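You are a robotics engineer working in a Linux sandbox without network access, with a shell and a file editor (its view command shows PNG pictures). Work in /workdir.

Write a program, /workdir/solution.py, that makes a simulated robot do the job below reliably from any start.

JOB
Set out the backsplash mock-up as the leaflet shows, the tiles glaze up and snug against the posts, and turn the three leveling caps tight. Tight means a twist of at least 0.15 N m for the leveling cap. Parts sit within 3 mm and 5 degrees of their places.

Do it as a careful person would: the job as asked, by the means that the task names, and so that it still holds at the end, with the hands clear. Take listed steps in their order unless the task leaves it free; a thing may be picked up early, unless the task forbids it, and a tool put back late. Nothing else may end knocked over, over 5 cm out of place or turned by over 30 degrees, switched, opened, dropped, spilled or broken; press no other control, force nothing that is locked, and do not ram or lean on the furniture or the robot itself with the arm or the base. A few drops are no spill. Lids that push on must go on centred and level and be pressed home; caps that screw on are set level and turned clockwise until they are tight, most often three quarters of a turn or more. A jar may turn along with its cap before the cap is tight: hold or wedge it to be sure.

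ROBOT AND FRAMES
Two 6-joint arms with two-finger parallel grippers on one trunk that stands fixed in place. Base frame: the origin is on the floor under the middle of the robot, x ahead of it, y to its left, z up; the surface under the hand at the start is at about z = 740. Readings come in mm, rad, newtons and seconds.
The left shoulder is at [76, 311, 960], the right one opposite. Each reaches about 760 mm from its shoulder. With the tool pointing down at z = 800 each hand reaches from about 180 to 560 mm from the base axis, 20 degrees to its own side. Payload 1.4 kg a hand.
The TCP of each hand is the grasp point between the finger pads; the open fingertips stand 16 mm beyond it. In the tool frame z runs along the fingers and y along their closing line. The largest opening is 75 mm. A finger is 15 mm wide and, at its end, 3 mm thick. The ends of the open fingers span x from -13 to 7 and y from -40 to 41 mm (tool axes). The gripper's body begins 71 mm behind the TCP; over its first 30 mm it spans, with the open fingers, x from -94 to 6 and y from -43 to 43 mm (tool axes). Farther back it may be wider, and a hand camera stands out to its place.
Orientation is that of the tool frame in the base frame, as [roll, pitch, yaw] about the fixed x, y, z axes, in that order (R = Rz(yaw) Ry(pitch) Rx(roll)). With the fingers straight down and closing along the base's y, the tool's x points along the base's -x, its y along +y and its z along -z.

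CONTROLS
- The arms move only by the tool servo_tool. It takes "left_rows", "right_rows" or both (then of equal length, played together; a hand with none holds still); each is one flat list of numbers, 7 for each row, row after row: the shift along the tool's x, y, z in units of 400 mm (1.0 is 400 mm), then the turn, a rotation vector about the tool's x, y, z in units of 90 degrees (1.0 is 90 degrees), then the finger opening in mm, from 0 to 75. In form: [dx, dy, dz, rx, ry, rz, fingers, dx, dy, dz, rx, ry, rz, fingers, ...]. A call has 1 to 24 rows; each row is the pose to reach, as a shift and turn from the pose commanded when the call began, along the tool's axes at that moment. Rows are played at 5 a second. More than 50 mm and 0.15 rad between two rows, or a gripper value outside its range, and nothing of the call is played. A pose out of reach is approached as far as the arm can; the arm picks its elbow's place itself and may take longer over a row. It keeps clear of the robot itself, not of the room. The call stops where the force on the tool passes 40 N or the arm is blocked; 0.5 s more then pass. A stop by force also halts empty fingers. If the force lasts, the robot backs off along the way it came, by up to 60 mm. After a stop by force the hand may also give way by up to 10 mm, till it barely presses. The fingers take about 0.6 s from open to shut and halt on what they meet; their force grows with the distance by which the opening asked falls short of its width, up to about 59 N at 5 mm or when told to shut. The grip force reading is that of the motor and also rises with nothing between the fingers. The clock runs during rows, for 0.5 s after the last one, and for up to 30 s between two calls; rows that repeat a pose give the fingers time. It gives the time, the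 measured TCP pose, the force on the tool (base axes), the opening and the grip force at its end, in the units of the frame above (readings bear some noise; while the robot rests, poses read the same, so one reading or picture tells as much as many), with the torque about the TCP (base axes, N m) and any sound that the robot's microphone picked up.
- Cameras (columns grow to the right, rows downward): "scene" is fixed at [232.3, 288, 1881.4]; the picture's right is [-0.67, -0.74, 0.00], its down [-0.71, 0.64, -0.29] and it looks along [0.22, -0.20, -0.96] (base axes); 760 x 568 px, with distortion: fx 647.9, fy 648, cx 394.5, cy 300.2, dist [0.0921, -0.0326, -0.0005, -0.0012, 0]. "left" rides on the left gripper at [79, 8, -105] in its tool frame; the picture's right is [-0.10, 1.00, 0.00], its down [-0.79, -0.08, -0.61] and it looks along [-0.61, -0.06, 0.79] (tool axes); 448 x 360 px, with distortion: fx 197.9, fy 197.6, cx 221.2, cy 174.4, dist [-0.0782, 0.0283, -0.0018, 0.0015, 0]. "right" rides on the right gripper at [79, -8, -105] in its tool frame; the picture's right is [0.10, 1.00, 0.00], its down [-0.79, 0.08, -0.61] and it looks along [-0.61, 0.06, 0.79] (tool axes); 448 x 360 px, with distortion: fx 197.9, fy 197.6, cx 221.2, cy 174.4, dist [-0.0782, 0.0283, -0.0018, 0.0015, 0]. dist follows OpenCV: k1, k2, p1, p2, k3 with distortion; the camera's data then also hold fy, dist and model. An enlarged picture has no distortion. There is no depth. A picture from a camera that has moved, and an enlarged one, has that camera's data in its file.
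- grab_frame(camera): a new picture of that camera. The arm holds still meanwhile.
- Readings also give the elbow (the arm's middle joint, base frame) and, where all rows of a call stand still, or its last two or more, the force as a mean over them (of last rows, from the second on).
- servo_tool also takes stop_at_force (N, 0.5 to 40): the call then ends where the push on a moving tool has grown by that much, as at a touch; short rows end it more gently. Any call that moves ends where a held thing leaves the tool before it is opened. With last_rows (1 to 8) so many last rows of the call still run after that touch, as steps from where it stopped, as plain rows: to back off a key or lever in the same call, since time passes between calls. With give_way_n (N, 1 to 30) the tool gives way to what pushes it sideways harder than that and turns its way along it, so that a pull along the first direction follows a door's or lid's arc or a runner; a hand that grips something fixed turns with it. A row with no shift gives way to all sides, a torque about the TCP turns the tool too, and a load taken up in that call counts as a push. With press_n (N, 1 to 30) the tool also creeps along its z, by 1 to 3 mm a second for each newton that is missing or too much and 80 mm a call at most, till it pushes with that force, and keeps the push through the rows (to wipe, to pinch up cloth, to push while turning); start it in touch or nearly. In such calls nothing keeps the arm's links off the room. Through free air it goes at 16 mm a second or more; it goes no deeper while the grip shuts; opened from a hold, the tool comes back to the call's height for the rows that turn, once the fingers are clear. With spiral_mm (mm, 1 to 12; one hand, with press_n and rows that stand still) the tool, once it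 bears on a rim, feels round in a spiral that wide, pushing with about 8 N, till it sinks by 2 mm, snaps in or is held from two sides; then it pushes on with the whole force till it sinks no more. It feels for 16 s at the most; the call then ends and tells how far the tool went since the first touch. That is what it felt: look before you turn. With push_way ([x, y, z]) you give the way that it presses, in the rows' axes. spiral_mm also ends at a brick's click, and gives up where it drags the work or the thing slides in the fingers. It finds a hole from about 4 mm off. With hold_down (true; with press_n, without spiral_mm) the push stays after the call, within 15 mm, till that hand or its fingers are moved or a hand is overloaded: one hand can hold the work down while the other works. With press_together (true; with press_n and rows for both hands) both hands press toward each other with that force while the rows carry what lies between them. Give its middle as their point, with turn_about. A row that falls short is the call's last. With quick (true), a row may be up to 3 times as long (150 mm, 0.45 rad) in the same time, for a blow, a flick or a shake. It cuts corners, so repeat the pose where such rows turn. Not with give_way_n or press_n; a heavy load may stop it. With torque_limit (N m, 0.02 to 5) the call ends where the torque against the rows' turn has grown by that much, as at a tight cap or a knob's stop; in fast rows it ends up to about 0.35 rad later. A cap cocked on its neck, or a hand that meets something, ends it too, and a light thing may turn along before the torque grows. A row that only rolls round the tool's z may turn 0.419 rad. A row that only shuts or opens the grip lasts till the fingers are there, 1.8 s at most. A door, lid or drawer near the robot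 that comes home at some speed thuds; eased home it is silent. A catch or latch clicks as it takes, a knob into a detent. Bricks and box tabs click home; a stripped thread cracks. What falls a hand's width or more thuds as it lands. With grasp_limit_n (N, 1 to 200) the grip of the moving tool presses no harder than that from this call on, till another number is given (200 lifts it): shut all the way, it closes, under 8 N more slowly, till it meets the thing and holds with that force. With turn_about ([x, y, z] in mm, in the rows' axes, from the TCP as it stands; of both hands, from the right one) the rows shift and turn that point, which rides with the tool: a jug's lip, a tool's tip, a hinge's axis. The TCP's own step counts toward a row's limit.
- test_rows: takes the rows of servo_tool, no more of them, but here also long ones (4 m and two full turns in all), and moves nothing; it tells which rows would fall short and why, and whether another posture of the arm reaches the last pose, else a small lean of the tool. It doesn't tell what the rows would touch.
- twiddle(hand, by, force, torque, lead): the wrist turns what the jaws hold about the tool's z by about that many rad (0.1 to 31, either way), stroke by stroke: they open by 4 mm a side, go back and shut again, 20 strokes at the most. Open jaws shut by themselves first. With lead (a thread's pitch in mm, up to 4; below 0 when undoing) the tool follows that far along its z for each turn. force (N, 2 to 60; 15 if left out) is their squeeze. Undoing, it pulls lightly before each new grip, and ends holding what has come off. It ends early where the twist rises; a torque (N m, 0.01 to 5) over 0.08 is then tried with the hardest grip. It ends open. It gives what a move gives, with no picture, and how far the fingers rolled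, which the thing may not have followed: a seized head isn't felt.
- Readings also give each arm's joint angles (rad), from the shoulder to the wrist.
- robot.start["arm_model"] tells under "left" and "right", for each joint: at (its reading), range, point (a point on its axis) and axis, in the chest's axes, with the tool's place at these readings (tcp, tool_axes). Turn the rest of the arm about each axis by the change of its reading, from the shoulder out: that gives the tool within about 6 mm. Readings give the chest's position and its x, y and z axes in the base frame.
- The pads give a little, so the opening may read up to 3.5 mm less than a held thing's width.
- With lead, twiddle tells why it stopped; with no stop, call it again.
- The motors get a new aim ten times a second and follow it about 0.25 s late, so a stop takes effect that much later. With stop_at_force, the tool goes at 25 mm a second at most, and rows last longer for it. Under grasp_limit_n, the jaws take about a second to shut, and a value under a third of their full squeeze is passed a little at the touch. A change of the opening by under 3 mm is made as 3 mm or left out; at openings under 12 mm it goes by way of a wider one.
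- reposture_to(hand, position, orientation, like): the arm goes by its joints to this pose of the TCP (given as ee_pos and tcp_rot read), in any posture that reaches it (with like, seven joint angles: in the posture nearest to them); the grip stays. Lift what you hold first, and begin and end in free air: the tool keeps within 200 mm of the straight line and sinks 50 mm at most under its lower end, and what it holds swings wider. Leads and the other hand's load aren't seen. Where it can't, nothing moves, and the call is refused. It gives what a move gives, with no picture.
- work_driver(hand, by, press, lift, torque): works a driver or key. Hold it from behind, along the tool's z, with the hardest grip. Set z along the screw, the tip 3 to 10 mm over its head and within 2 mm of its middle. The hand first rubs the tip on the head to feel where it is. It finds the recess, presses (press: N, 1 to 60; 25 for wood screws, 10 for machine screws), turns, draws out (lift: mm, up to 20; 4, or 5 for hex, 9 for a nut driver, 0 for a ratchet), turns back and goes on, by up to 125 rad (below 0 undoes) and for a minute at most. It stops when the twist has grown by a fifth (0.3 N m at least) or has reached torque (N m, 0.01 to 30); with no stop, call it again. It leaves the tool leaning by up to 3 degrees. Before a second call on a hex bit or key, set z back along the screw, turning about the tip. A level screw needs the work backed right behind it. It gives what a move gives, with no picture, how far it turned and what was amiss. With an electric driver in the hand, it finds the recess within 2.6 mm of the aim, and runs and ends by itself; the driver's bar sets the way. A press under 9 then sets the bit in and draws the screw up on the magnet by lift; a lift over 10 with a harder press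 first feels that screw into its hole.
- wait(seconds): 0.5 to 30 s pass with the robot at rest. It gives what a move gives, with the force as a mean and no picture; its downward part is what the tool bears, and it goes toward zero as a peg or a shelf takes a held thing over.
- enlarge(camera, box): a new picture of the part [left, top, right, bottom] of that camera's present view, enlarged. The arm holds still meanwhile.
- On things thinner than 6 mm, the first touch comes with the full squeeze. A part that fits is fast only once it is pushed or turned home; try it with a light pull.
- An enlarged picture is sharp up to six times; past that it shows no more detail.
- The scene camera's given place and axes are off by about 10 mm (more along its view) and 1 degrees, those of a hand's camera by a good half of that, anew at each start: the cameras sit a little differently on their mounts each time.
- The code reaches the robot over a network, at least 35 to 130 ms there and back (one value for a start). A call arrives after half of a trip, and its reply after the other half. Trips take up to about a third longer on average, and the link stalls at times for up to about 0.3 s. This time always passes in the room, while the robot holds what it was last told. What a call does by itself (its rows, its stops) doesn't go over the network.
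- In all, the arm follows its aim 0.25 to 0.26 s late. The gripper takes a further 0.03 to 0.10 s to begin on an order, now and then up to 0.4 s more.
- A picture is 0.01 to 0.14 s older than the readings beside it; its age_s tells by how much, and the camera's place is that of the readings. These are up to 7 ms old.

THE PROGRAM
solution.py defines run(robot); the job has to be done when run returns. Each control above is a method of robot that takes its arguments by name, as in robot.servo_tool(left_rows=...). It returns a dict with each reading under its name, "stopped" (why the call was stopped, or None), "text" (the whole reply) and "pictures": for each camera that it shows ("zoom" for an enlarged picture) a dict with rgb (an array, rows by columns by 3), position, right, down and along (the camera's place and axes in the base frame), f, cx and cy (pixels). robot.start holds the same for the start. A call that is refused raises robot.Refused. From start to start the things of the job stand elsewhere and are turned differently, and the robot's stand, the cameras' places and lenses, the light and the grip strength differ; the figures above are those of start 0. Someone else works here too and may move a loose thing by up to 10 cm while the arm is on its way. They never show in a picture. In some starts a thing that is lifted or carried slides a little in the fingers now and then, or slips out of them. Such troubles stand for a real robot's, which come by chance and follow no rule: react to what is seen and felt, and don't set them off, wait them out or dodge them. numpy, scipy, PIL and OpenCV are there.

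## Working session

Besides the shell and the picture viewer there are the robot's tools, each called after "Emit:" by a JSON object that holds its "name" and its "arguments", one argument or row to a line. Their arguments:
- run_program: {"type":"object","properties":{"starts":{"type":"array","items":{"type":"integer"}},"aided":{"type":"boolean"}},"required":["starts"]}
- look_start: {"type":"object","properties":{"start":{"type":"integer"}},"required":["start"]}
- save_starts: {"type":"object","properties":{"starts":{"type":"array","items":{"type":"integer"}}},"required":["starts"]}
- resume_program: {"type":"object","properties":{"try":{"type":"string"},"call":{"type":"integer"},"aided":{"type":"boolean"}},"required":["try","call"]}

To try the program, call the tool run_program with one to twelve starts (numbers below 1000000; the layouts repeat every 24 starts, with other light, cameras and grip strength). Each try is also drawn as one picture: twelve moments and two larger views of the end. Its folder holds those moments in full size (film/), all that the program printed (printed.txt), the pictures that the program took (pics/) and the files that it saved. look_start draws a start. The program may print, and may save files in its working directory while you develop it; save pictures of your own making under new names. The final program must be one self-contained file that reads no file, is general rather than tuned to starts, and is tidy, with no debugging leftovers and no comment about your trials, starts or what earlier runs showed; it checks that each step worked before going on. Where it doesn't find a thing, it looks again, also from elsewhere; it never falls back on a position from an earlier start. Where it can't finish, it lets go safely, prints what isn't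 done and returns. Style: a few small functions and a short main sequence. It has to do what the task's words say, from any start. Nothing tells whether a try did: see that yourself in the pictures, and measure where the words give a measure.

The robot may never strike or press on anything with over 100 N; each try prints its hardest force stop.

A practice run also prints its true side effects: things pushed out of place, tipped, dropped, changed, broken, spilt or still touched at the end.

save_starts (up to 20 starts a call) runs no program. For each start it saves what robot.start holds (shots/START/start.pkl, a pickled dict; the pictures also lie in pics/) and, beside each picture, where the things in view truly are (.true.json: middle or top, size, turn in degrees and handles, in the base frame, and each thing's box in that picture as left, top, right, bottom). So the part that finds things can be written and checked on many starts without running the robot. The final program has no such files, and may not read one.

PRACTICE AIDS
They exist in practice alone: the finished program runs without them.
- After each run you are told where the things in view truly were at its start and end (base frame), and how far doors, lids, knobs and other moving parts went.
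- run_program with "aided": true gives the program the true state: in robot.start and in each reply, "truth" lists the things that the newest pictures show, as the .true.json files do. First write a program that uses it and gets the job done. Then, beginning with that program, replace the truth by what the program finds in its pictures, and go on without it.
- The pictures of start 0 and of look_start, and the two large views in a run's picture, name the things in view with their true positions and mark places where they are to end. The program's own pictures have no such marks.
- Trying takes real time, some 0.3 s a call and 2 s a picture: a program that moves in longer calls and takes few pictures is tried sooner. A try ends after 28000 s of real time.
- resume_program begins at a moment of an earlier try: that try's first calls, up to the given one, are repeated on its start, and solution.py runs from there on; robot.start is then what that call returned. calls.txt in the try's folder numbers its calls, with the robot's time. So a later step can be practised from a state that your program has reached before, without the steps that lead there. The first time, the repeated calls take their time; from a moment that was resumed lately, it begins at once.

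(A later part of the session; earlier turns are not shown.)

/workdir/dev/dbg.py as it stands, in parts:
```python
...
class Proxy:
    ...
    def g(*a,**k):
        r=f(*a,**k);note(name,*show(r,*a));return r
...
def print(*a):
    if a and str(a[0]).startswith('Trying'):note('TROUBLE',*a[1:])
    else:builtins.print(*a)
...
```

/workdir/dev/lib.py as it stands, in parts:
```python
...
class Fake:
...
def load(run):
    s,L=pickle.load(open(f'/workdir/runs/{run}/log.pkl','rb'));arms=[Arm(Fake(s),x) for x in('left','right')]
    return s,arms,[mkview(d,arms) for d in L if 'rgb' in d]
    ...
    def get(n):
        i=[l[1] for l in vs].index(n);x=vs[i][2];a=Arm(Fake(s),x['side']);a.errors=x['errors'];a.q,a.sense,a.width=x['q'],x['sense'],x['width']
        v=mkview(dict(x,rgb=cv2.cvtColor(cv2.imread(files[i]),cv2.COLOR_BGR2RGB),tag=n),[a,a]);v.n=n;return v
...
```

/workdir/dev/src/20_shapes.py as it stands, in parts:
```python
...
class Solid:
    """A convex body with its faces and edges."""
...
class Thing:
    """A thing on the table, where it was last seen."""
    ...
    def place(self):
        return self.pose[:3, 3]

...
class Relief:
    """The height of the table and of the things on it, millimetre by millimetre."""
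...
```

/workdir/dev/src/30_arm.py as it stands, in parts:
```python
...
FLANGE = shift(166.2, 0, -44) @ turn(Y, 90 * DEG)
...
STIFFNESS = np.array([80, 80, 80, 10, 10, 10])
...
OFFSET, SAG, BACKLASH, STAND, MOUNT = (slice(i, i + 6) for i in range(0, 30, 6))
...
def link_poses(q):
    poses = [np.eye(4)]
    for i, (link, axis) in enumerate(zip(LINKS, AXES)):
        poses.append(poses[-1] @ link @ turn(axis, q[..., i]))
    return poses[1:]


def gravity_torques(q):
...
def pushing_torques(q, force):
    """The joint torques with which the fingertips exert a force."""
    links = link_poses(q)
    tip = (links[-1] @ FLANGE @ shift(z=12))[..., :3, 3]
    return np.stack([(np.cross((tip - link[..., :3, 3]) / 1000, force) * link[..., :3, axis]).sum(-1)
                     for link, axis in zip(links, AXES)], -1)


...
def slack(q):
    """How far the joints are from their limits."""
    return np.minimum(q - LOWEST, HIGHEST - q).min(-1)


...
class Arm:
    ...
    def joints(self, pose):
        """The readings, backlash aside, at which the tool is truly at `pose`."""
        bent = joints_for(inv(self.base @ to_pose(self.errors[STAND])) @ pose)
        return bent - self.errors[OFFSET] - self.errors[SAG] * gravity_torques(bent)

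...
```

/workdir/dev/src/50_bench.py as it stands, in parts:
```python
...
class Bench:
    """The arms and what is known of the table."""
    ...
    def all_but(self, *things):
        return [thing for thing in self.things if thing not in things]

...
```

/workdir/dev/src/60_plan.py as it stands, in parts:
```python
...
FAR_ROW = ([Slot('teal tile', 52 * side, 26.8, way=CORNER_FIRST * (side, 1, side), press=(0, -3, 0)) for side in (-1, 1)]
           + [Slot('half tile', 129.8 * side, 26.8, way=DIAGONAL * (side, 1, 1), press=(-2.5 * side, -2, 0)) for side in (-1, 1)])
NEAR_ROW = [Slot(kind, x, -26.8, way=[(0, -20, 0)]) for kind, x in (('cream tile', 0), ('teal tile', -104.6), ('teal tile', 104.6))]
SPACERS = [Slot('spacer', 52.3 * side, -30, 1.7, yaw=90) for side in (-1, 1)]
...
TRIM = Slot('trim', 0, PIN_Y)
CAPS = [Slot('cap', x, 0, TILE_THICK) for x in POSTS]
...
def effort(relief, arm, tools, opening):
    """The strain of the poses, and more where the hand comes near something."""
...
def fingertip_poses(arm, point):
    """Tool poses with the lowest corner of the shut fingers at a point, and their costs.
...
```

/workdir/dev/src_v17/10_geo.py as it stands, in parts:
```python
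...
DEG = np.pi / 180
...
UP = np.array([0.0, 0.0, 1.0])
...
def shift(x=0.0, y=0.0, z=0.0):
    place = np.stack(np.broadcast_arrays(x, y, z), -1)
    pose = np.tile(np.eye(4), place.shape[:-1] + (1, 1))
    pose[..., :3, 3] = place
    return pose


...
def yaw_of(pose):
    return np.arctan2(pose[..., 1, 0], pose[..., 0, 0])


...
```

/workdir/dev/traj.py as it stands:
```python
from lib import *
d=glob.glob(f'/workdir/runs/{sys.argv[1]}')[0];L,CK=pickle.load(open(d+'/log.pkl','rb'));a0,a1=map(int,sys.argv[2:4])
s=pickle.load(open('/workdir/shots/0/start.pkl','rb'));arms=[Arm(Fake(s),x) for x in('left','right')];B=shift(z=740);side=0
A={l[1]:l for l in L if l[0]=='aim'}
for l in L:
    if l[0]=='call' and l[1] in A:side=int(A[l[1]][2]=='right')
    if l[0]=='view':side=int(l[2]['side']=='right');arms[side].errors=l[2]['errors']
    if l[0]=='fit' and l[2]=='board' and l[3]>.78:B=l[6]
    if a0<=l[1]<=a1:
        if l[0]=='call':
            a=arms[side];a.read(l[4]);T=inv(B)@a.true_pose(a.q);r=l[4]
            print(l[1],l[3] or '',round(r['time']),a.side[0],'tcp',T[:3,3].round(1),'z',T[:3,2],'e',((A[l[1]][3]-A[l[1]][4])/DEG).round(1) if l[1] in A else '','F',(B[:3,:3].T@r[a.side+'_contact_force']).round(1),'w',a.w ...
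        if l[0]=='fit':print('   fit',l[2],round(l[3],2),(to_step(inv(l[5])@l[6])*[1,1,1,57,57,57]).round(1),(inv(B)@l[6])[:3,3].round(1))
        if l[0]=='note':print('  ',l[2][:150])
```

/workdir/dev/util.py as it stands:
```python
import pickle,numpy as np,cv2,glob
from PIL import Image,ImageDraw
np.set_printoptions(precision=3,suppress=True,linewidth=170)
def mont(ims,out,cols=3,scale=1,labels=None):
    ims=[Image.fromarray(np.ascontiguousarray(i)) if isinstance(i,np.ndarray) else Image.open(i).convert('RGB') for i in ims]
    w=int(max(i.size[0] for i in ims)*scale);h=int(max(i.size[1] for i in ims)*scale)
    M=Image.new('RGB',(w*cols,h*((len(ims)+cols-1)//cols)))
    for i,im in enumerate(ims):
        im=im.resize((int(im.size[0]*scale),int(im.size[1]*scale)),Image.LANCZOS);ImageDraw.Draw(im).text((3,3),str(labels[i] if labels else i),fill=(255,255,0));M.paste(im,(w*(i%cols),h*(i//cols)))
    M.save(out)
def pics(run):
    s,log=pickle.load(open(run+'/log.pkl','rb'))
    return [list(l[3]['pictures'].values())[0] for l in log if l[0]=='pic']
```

View /tmp/m.png

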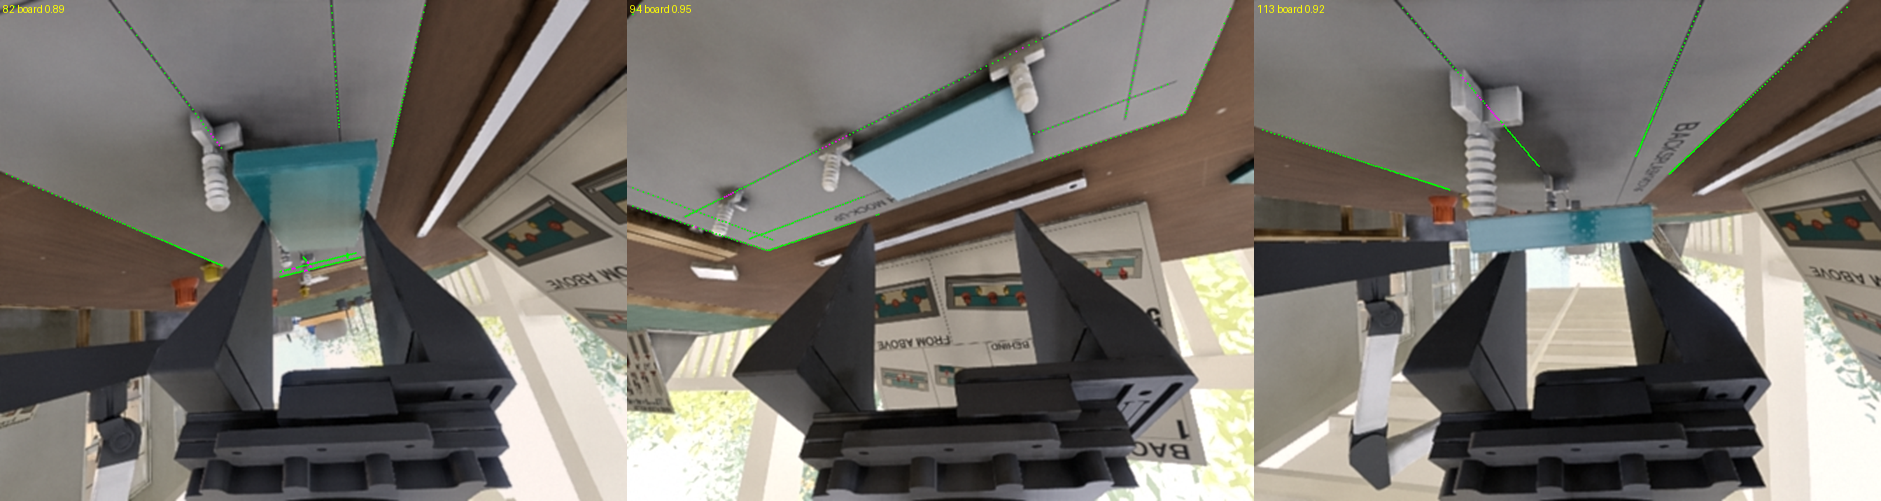

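```bash
cd /workdir/dev; cat > t24.py <<'E'
from lib import *
rows={}
for d in sorted(glob.glob(f'/workdir/runs/{sys.argv[1]}*')):
    L=pickle.load(open(d+'/log.pkl','rb'))[0];A={l[1]:l for l in L if l[0]=='aim'};C={l[1]:l for l in L if l[0]=='call'};V={l[1] for l in L if l[0]=='view'};kind=None
    for l in L:
        if l[0]=='note' and '] pick ' in l[2]:kind=l[2].split()[3]
        if l[0]=='aim' and l[1]+1 in V and not C[l[1]][4]['stopped']:
            w=C[l[1]][4][l[2]+'_width'];k=kind if 5<w<55 and abs(C[l[1]][4][l[2]+'_grip_force'])>10 else 'none'
            rows.setdefault(k,[]).append((l[3]-l[4],pushing_torques(l[4],UP)/STIFFNESS))
for k,r in rows.items():
    e,u=np.array(r).transpose(1,0,2);print(k,len(r),'W per joint',((e*u).sum(0)/(u*u).sum(0))[1:5],'all',(e*u)[:,1:5].sum()/(u*u)[:,1:5].sum(),'mean e',e.mean(0)/DEG)
E
python3 t24.py 020;  python3 traj.py 020_start2 206 226 | cut -c1-150; python3 traj.py 020_start7 137 150 | cut -c1-150
```

```text
none 531 W per joint [0.47 0.89 0.02 0.16] all 0.30335694725808393 mean e [ 0.05 -0.14 -0.17  0.18 -0.   -0.03]
teal 24 W per joint [0.41 2.06 0.53 1.38] all 0.9053276638237672 mean e [-0.01 -0.11 -0.37  0.09 -0.06  0.03]
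half 9 W per joint [-0.54  2.55  0.43  0.31] all 0.27957771903145906 mean e [ 0.09  0.16 -0.5   0.23  0.04  0.07]
cream 9 W per joint [-0.35  2.7   0.63  1.27] all 0.6327085197780489 mean e [ 0.01  0.09 -0.43  0.22 -0.13  0.15]
206  417 l tcp [-253.   -21.7   16.4] z [-0.37  0.2  -0.91] e [-0.1 -0.4 -0.8  0.6  0.   0. ] F [ 1.9  4.  -2.2] w 49.0 q [-0.48  0.75  0.04  0.75  0.
   [206 t417] pick cream tile l c 0.71 lean 25  w 49.00 [-0.7  0.  -0.6  0.   0.   0. ]
207  422 l tcp [-84.2 -46.   82.4] z [ 0.26  0.09 -0.96] e  F [-2.8 -2.7 -0.5] w 49.0 q [-0.72  0.88 -0.5   0.91 -0.16  0.19] 
208  425 l tcp [-26.2 -48.3  40.6] z [ 0.41 -0.01 -0.91] e [-0.3  0.3 -0.8 -0.5 -0.4 -0.1] F [ 0.1 -0.3 -2. ] w 49.0 q [-0.79  1.   -0.53  0.76 -0.32 
   fit board 0.9 [-0.6 -0.3  1.3 -0.4  0.1  0. ] [0. 0. 0.]
210  427 l tcp [-23.5 -47.6  21.3] z [ 0.41 -0.   -0.91] e [-0.1 -0.1 -0.5 -0.  -0.4 -0.2] F [-3.3 -3.3 -0.9] w 49.0 q [-0.8   1.03 -0.53  0.72 -0.32 
211  429 l tcp [-21.1 -45.3  18.8] z [ 0.42  0.   -0.91] e [-0.2 -0.2 -0.   0.3 -0.2 -0. ] F [7.1 7.2 0.9] w 49.0 q [-0.79  1.04 -0.53  0.71 -0.33  0.
212  430 l tcp [-21.5 -46.9  18.8] z [ 0.42  0.   -0.91] e [-0.1 -0.2 -0.2  0.  -0.2 -0. ] F [ 2.6  4.6 -0.9] w 49.0 q [-0.8   1.04 -0.53  0.71 -0.33 
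213  432 l tcp [-20.7 -48.3  19.5] z [ 0.42 -0.01 -0.91] e [-0.  -0.2 -0.  -0.2  0.1  0. ] F [4.2 3.6 0.1] w 49.0 q [-0.8   1.04 -0.53  0.71 -0.33  0.
214  433 l tcp [-21.2 -47.4  18.9] z [ 0.42 -0.   -0.91] e [-0.  -0.1 -0.2  0.  -0.2 -0.1] F [ 0.7  2.8 -1.6] w 49.0 q [-0.8   1.04 -0.52  0.71 -0.33 
215  434 l tcp [-21.7 -48.   18.7] z [ 0.42 -0.   -0.91] e [-0.  -0.2 -0.1 -0.2 -0.2 -0. ] F [-3.5 -2.8 -1.1] w 49.0 q [-0.8   1.04 -0.53  0.71 -0.33 
216  436 l tcp [-20.9 -46.7  18.5] z [ 0.42  0.   -0.91] e [-0.1 -0.1 -0.5  0.5 -0.1  0.1] F [-0.7  0.3  0.3] w 49.0 q [-0.8   1.04 -0.52  0.7  -0.33 
217  438 l tcp [-21.3 -47.8  19.3] z [ 0.42 -0.   -0.91] e [-0.  -0.  -0.3  0.1 -0.  -0.1] F [ 2.1  2.7 -1.3] w 49.0 q [-0.8   1.04 -0.52  0.71 -0.33 
218  439 l tcp [-21.8 -49.7  19.1] z [ 0.41 -0.01 -0.91] e [ 0.1 -0.  -0.3 -0.3 -0.1 -0.1] F [-2.4 -2.2 -0.3] w 49.0 q [-0.8   1.04 -0.52  0.72 -0.33 
219  440 l tcp [-21.7 -50.1  19. ] z [ 0.41 -0.01 -0.91] e [ 0.  -0.   0.1 -0.1  0.1 -0. ] F [-0.   1.4 -1.8] w 49.0 q [-0.8   1.04 -0.52  0.72 -0.33 
220  442 l tcp [-21.7 -50.   19.1] z [ 0.41 -0.01 -0.91] e [-0.  -0.   0.1 -0.1  0.1 -0. ] F [-1.2 -1.  -0.5] w 60.0 q [-0.8   1.04 -0.52  0.72 -0.33 
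221  444 l tcp [-21.3 -49.7  49.2] z [ 0.42 -0.01 -0.91] e [ 0.   0.2 -0.4  0.5 -0.   0. ] F [ 2.7  2.9 -0.2] w 60.0 q [-0.8   1.   -0.57  0.8  -0.33 
222  449 l tcp [-574.7 -161.3  246.4] z [-0.08  0.24 -0.97] e  F [-3.1  4.2  3.4] w 60.0 q [ 0.59  0.03  0.09  1.19 -0.08  0.14] 
223  451 l tcp [-594.1 -269.8  259.7] z [-0.17  0.15 -0.98] e [-0.7 -0.3 -0.1  0.   0.8 -0.6] F [ 1.1 -0.4 -0.4] w 60.0 q [ 0.91 -0.19  0.23  1.3  -0.
224  457 r tcp [-22.2 -18.1  59.6] z [-0.    0.02 -1.  ] e [-0.1  0.   1.1 -0.4  0.  -0.1] F [-2.6  5.   0.4] w 75.0 q [ 0.49  0.9  -0.43  1.04 -0.   
   fit board 0.93 [ 0.9 -0.5 -0.   0.1  0.1  0. ] [0. 0. 0.]
   fit cream tile 0.94 [-2.7  1.2 -0.5 -0.1 -0.  -0.5] [ -4.9 -48.3  -0.5]
   [226 t457] inspect cream tile [  0. -27.] [ -4.9 -21.5  -0.5  -0.6] true-me [ 0.9  0.3  0.5 -0.4  0. ]
137  267 r tcp [-207.7 -165.4   13.9] z [ 0.01  0.06 -1.  ] e [ 0.  -0.9 -0.3  0.  -0.1  0. ] F [ 6.6 -4.3 -0.6] w 49.2 q [ 1.01  1.07 -0.6   0.99 -0.
   [137 t267] pick teal tile r c 0.30 lean 5  w 49.20 [-1.   0.   0.1  0.  -0.   0. ]
138  272 r tcp [61.  33.6 41.2] z [-0.08 -0.02 -1.  ] e [-0.   0.1 -0.5 -0.2 -0.1  0.1] F [-1.3  5.9 -1.9] w 49.2 q [ 0.4   0.97 -0.51  1.03  0.1  -1.
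   fit board 0.98 [-1.1  1.2  0.7  0.2  0.1  0.2] [ 0.  0. -0.]
140  274 r tcp [62.3 31.4 27.1] z [-0.08 -0.02 -1.  ] e [-0.   0.6 -0.3 -1.3  0.2 -0.1] F [ 2.5 -9.4  0. ] w 49.2 q [ 0.4   0.99 -0.48  0.99  0.09 -1.
141  275 r tcp [61.5 34.1 27.2] z [-0.08 -0.02 -1.  ] e [-0.   0.2  0.4 -1.3  0.2 -0.1] F [-0.6  1.   1.3] w 49.2 q [ 0.4   1.   -0.5   0.99  0.09 -1.
142  277 r tcp [60.6 33.6 25.4] z [-0.08 -0.02 -1.  ] e [-0.2  0.1  0.1 -0.9  0.2  0. ] F [ 0.8 -2.8  1.2] w 49.1 q [ 0.4   1.   -0.49  0.99  0.09 -1.
143  278 r tcp [62.2 34.4 22.5] z [-0.08 -0.02 -1.  ] e [-0.2  1.2  0.8 -1.6  0.5  0. ] F [-1.6  2.1  5.7] w 49.1 q [ 0.4   1.   -0.48  0.97  0.1  -1.
144  284 r tcp [54.7 31.9 23.5] z [-0.07  0.02 -1.  ] e  F [-2.6  5.7  1.6] w 49.1 q [ 0.42  0.97 -0.43  0.91  0.07 -1.25] 
145  285 r tcp [54.  31.7 23.4] z [-0.08  0.03 -1.  ] e [ 0.1  0.6 -0.1  0.9  1.2  0.5] F [0.4 2.1 2.9] w 49.1 q [ 0.42  0.96 -0.42  0.9   0.07 -1.24]
146  287 r tcp [52.8 25.  22.2] z [-0.07  0.   -1.  ] e [0.3 1.  1.1 3.3 1.9 0.9] F [-0.9  6.2  4.5] w 49.1 q [ 0.43  0.97 -0.42  0.93  0.08 -1.24] 
147  289 r tcp [53.1 26.9 23.4] z [-0.07  0.01 -1.  ] e [ 0.   0.2 -0.   0.4  0.3  0.1] F [0.6 0.1 1.5] w 49.1 q [ 0.43  0.97 -0.42  0.92  0.08 -1.24]
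148  290 r tcp [53.3 26.8 23.1] z [-0.07  0.01 -1.  ] e [ 0.   0.2 -0.1  0.4  0.3  0.1] F [-0.7  2.7 -0.2] w 60.1 q [ 0.43  0.97 -0.42  0.92  0.08 -1.
149  292 r tcp [54.4 26.1 50.2] z [-0.07  0.01 -1.  ] e [ 0.1 -0.1 -0.6  0.6 -0.  -0. ] F [-0.6 -0.2 -0.8] w 60.1 q [ 0.42  0.93 -0.46  1.    0.08 -1.
150  297 r tcp [46.5 42.  62.6] z [-0.06  0.19 -0.98] e [ 0.  -0.2 -0.3  0.4 -0.4 -0.2] F [ 1.4 -5.3 -0.3] w 75.0 q [ 0.36  0.95 -0.55  0.9   0.02 -0./workdir/dev/t24.py:11: RuntimeWarning: invalid value encountered in divide
  e,u=np.array(r).transpose(1,0,2);print(k,len(r),'W per joint',((e*u).sum(0)/(u*u).sum(0))[1:5],'all',(e*u)[:,1:5].sum()/(u*u)[:,1:5].sum(),'mean e',e.mean(0)/DEG)
```

```bash
cd /workdir/dev; cat >> lib.py <<'E'
def from_ck(run,name):
    ALL=FAR_ROW+NEAR_ROW+SPACERS+[TRIM]+CAPS
    n,d=pickle.load(open(f'/workdir/runs/{run}/log.pkl','rb'))[1][name];b=Bench(Fake(pickle.load(open('/workdir/shots/0/start.pkl','rb'))));b.top=Solid(d['top'])
    for k,p,c,s,m in d['things']:
        t=Thing(k,p,None if c is None else [Solid(c)]);t.slot=None if s is None else ALL[s];t.measured=m;b.things.append(t)
    b.board=b.things[0]
    for a,x in zip(b.arms,d['arms']):vars(a).update(x)
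    return b
E
cat > t25.py <<'E'
from lib import *
b=from_ck('020_start3','2');t=[t for t in b.things if t.kind=='half tile' and not t.slot][0];a=b.arms[1]
print(t.place,yaw_of(t.pose)/DEG,b.board.place,a.errors[STAND]*[1,1,1,57,57,57],a.errors[OFFSET]/DEG,norm(t.place[:2]-a.base[:2,3]))
print(pickle.load(open('/workdir/shots/0/start.pkl','rb'))['arm_model']['right']['joints'] if 0 else [ (j.get('range')) for j in pickle.load(open('/workdir/shots/0/start.pkl','rb'))['arm_model']['right']['joints']])
w=(t.place-a.base[:3,3])*(1,1,0);w/=norm(w)
for d in(-24,-21,-18,-15,-12):
    tools,c=fingertip_poses(a,t.place+w*d+(0,0,10));q=a.joints(tools);i=q[:,2].argmax();print(d,q[i],slack(q[i]),effort(Relief(b.all_but(t)),a,tools[[i]],0))
print(b.top.corners[::2,:2])
E
python3 t25.py
```

```text
[ 727.66 -578.32  736.96] -121.76336038466764 [ 418.08 -183.5   764.3 ] [-0.14 -0.85 -5.65 -0.21 -0.58 -0.  ] [-0.03 -0.03 -0.88  2.31  1.41 -0.41] 723.3432208593074Traceback (most recent call last):
  File "/workdir/dev/t25.py", line 4, in <module>
    print(pickle.load(open('/workdir/shots/0/start.pkl','rb'))['arm_model']['right']['joints'] if 0 else [ (j.get('range')) for j in pickle.load(open('/workdir/shots/0/start.pkl','rb'))['arm_model']['right']['joints']])
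                                                                                                                                     ~~~~~~~~~~~~~~~~~~~~~~~~~~~~~~~~~~~~~~~~~~~~~~~~~~~~~~~~~~~~~~~~~~~~~~~~~~^^^^^^^^^^
KeyError: 'joints'
```

```bash
cd /workdir/dev; sed -i "4d" t25.py; echo "print(pickle.load(open('/workdir/shots/0/start.pkl','rb'))['arm_model']['right'])" >> t25.py; python3 t25.py
```

```text
[ 727.66 -578.32  736.96] -121.76336038466764 [ 418.08 -183.5   764.3 ] [-0.14 -0.85 -5.65 -0.21 -0.58 -0.  ] [-0.03 -0.03 -0.88  2.31  1.41 -0.41] 723.3432208593074
-24 [-0.46  1.35 -0.76  0.17  0.02  1.84] 0.16592498631032737 [1.19]
-21 [-0.46  1.37 -0.81  0.19  0.02  1.84] 0.16567303524399035 [1.32]
-18 [-0.46  1.4  -0.85  0.22  0.02  1.84] 0.16542372704594843 [1.47]
-15 [-0.46  1.42 -0.91  0.25  0.02  1.84] 0.1651770203796885 [1.63]
-12 [-0.46  1.45 -0.97  0.28  0.02  1.85] 0.164932874765646 [1.81]
[[ 172.  482.]
 [ 188. -594.]
 [ 438. -780.]
 [ 696. -780.]
 [ 826. -712.]
 [ 848. -688.]
 [ 848.  484.]]
{'at': [-0.54524, 0.08186, 0.0, 1.73451, 1.31912, 1.58668, -0.53809], 'range': [[-2.58309, 3.01942], [-1.53589, 2.05949], [0.0, 0.0], [0.03491, 3.05433], [-1.53589, 1.53589], [0.03491, 3.10669], [-2.05949, 2.05949]], 'point': [[60.0, -300.0, -40.9], [77.1, -310.4, 0.0], [77.1, -310.4, 0.0], [95.6, -321.6, 263.1], [311.2, -452.4, 261.7], [345.4, -473.1, 188.0], [311.5, -453.2, 152.4]], 'axis': [[0.0, 0.0, 1.0], [0.5187, 0.855, 0.0], [0.0, 0.0, 0.0], [0.5187, 0.855, 0.0], [0.5187, 0.855, 0.0], [-0.855, 0.5187, -0.006], [-0.0032, -0.0167, -0.9999]], 'slides': [False, False, False, False, False, False, False], 'tcp': [267.1, -455.1, 21.6], 'tool_axes': [[-1.0, 0.0073, 0.003], [0.0072, 0.9998, -0.0167], [-0.0032, -0.0167, -0.9999]]}
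```

```bash
cd /workdir/dev; cat > t26.py <<'E'
from lib import *
W={'teal':1.1,'cream':1.1,'half':.53,'none':0,None:0}
R=[]
for n,d in enumerate(sorted(sum([glob.glob(f'/workdir/runs/{x}*') for x in sys.argv[1:]],[]))):
    L=pickle.load(open(d+'/log.pkl','rb'))[0];C={l[1]:l for l in L if l[0]=='call'};kind=None;last={}
    for l in L:
        if l[0]=='note' and '] pick ' in l[2]:kind=l[2].split()[3]
        if l[0]=='aim' and C[l[1]][2]=='servo_tool':
            r=C[l[1]][4];w=r[l[2]+'_width'];k=kind if 5<w<55 and abs(r[l[2]+'_grip_force'])>10 else 'none';q=l[4]
            z=(shift(z=960)@link_poses(q)[-1]@FLANGE)[2,3]
            if z>800 and not r['stopped'] and l[2] in last and q[2]>-.85:R.append(np.concatenate([[n*2+(l[2]=='left')],(q-l[3])/DEG,l[5],gravity_torques(q),W.get(k,.5)*pushing_torques(q,UP)/STIFFNESS/DEG,(q-last[l[2]])/DEG]))
            last[l[2]]=q
R=np.array(R);print(len(R));r,s,g,p,dq=np.split(R[:,1:],5,1)
for j in range(6):
    ok=(abs(r[:,j])<2)&(abs(s[:,j])>.99)&(abs(dq[:,j])>.5);A=np.c_[np.ones(len(R)),g[:,j],s[:,j],s[:,j]*abs(g[:,j]),p[:,j]][ok];y=r[ok,j];c=np.linalg.lstsq(A,y,rcond=None)[0]
    print('J',j+1,ok.sum(),'g range',np.percentile(g[ok,j],[5,50,95]),'coef[1,g,s,s|g|,payload]',c.round(3).tolist(),'sd',y.std().round(2),(y-A@c).std().round(2))
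    res=[];cs=[]
    for a in np.unique(R[:,0]):
        m=R[ok,0]==a
        if m.sum()>25:B=A[m][:,[0,2]];e=(y-A@c)[m];k=np.linalg.lstsq(B,e,rcond=None)[0];cs.append(k);res+=list(e-B@k)
    print('    per-arm sd of bias,friction',np.std(cs,0),'res',np.std(res).round(2))
E
python3 t26.py 020 017
```

```text
1508
J 1 1361 g range [0. 0. 0.] coef[1,g,s,s|g|,payload] [0.015, 0.0, -0.029, 0.0, 0.0] sd 0.27 0.27
    per-arm sd of bias,friction [0.13 0.06] res 0.21
J 2 1139 g range [ 3.6  10.37 12.7 ] coef[1,g,s,s|g|,payload] [-0.024, 0.015, 0.465, -0.052, -0.262] sd 0.46 0.44
    per-arm sd of bias,friction [0.14 0.07] res 0.41
J 3 1205 g range [4.33 5.07 5.83] coef[1,g,s,s|g|,payload] [0.332, -0.024, -0.154, 0.059, -0.119] sd 0.57 0.55
    per-arm sd of bias,friction [0.21 0.05] res 0.5
J 4 1106 g range [-0.06  0.3   1.19] coef[1,g,s,s|g|,payload] [-0.24, 0.16, 0.036, -0.058, -1.222] sd 0.53 0.52
    per-arm sd of bias,friction [0.23 0.06] res 0.45
J 5 903 g range [-0.21 -0.    0.19] coef[1,g,s,s|g|,payload] [-0.059, 0.561, 0.009, -0.047, -1.016] sd 0.37 0.36
    per-arm sd of bias,friction [0.19 0.04] res 0.31
J 6 951 g range [-0.01  0.    0.02] coef[1,g,s,s|g|,payload] [0.04, 1.461, 0.059, -2.149, 2.565] sd 0.25 0.24
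    per-arm sd of bias,friction [0.08 0.05] res 0.22
```

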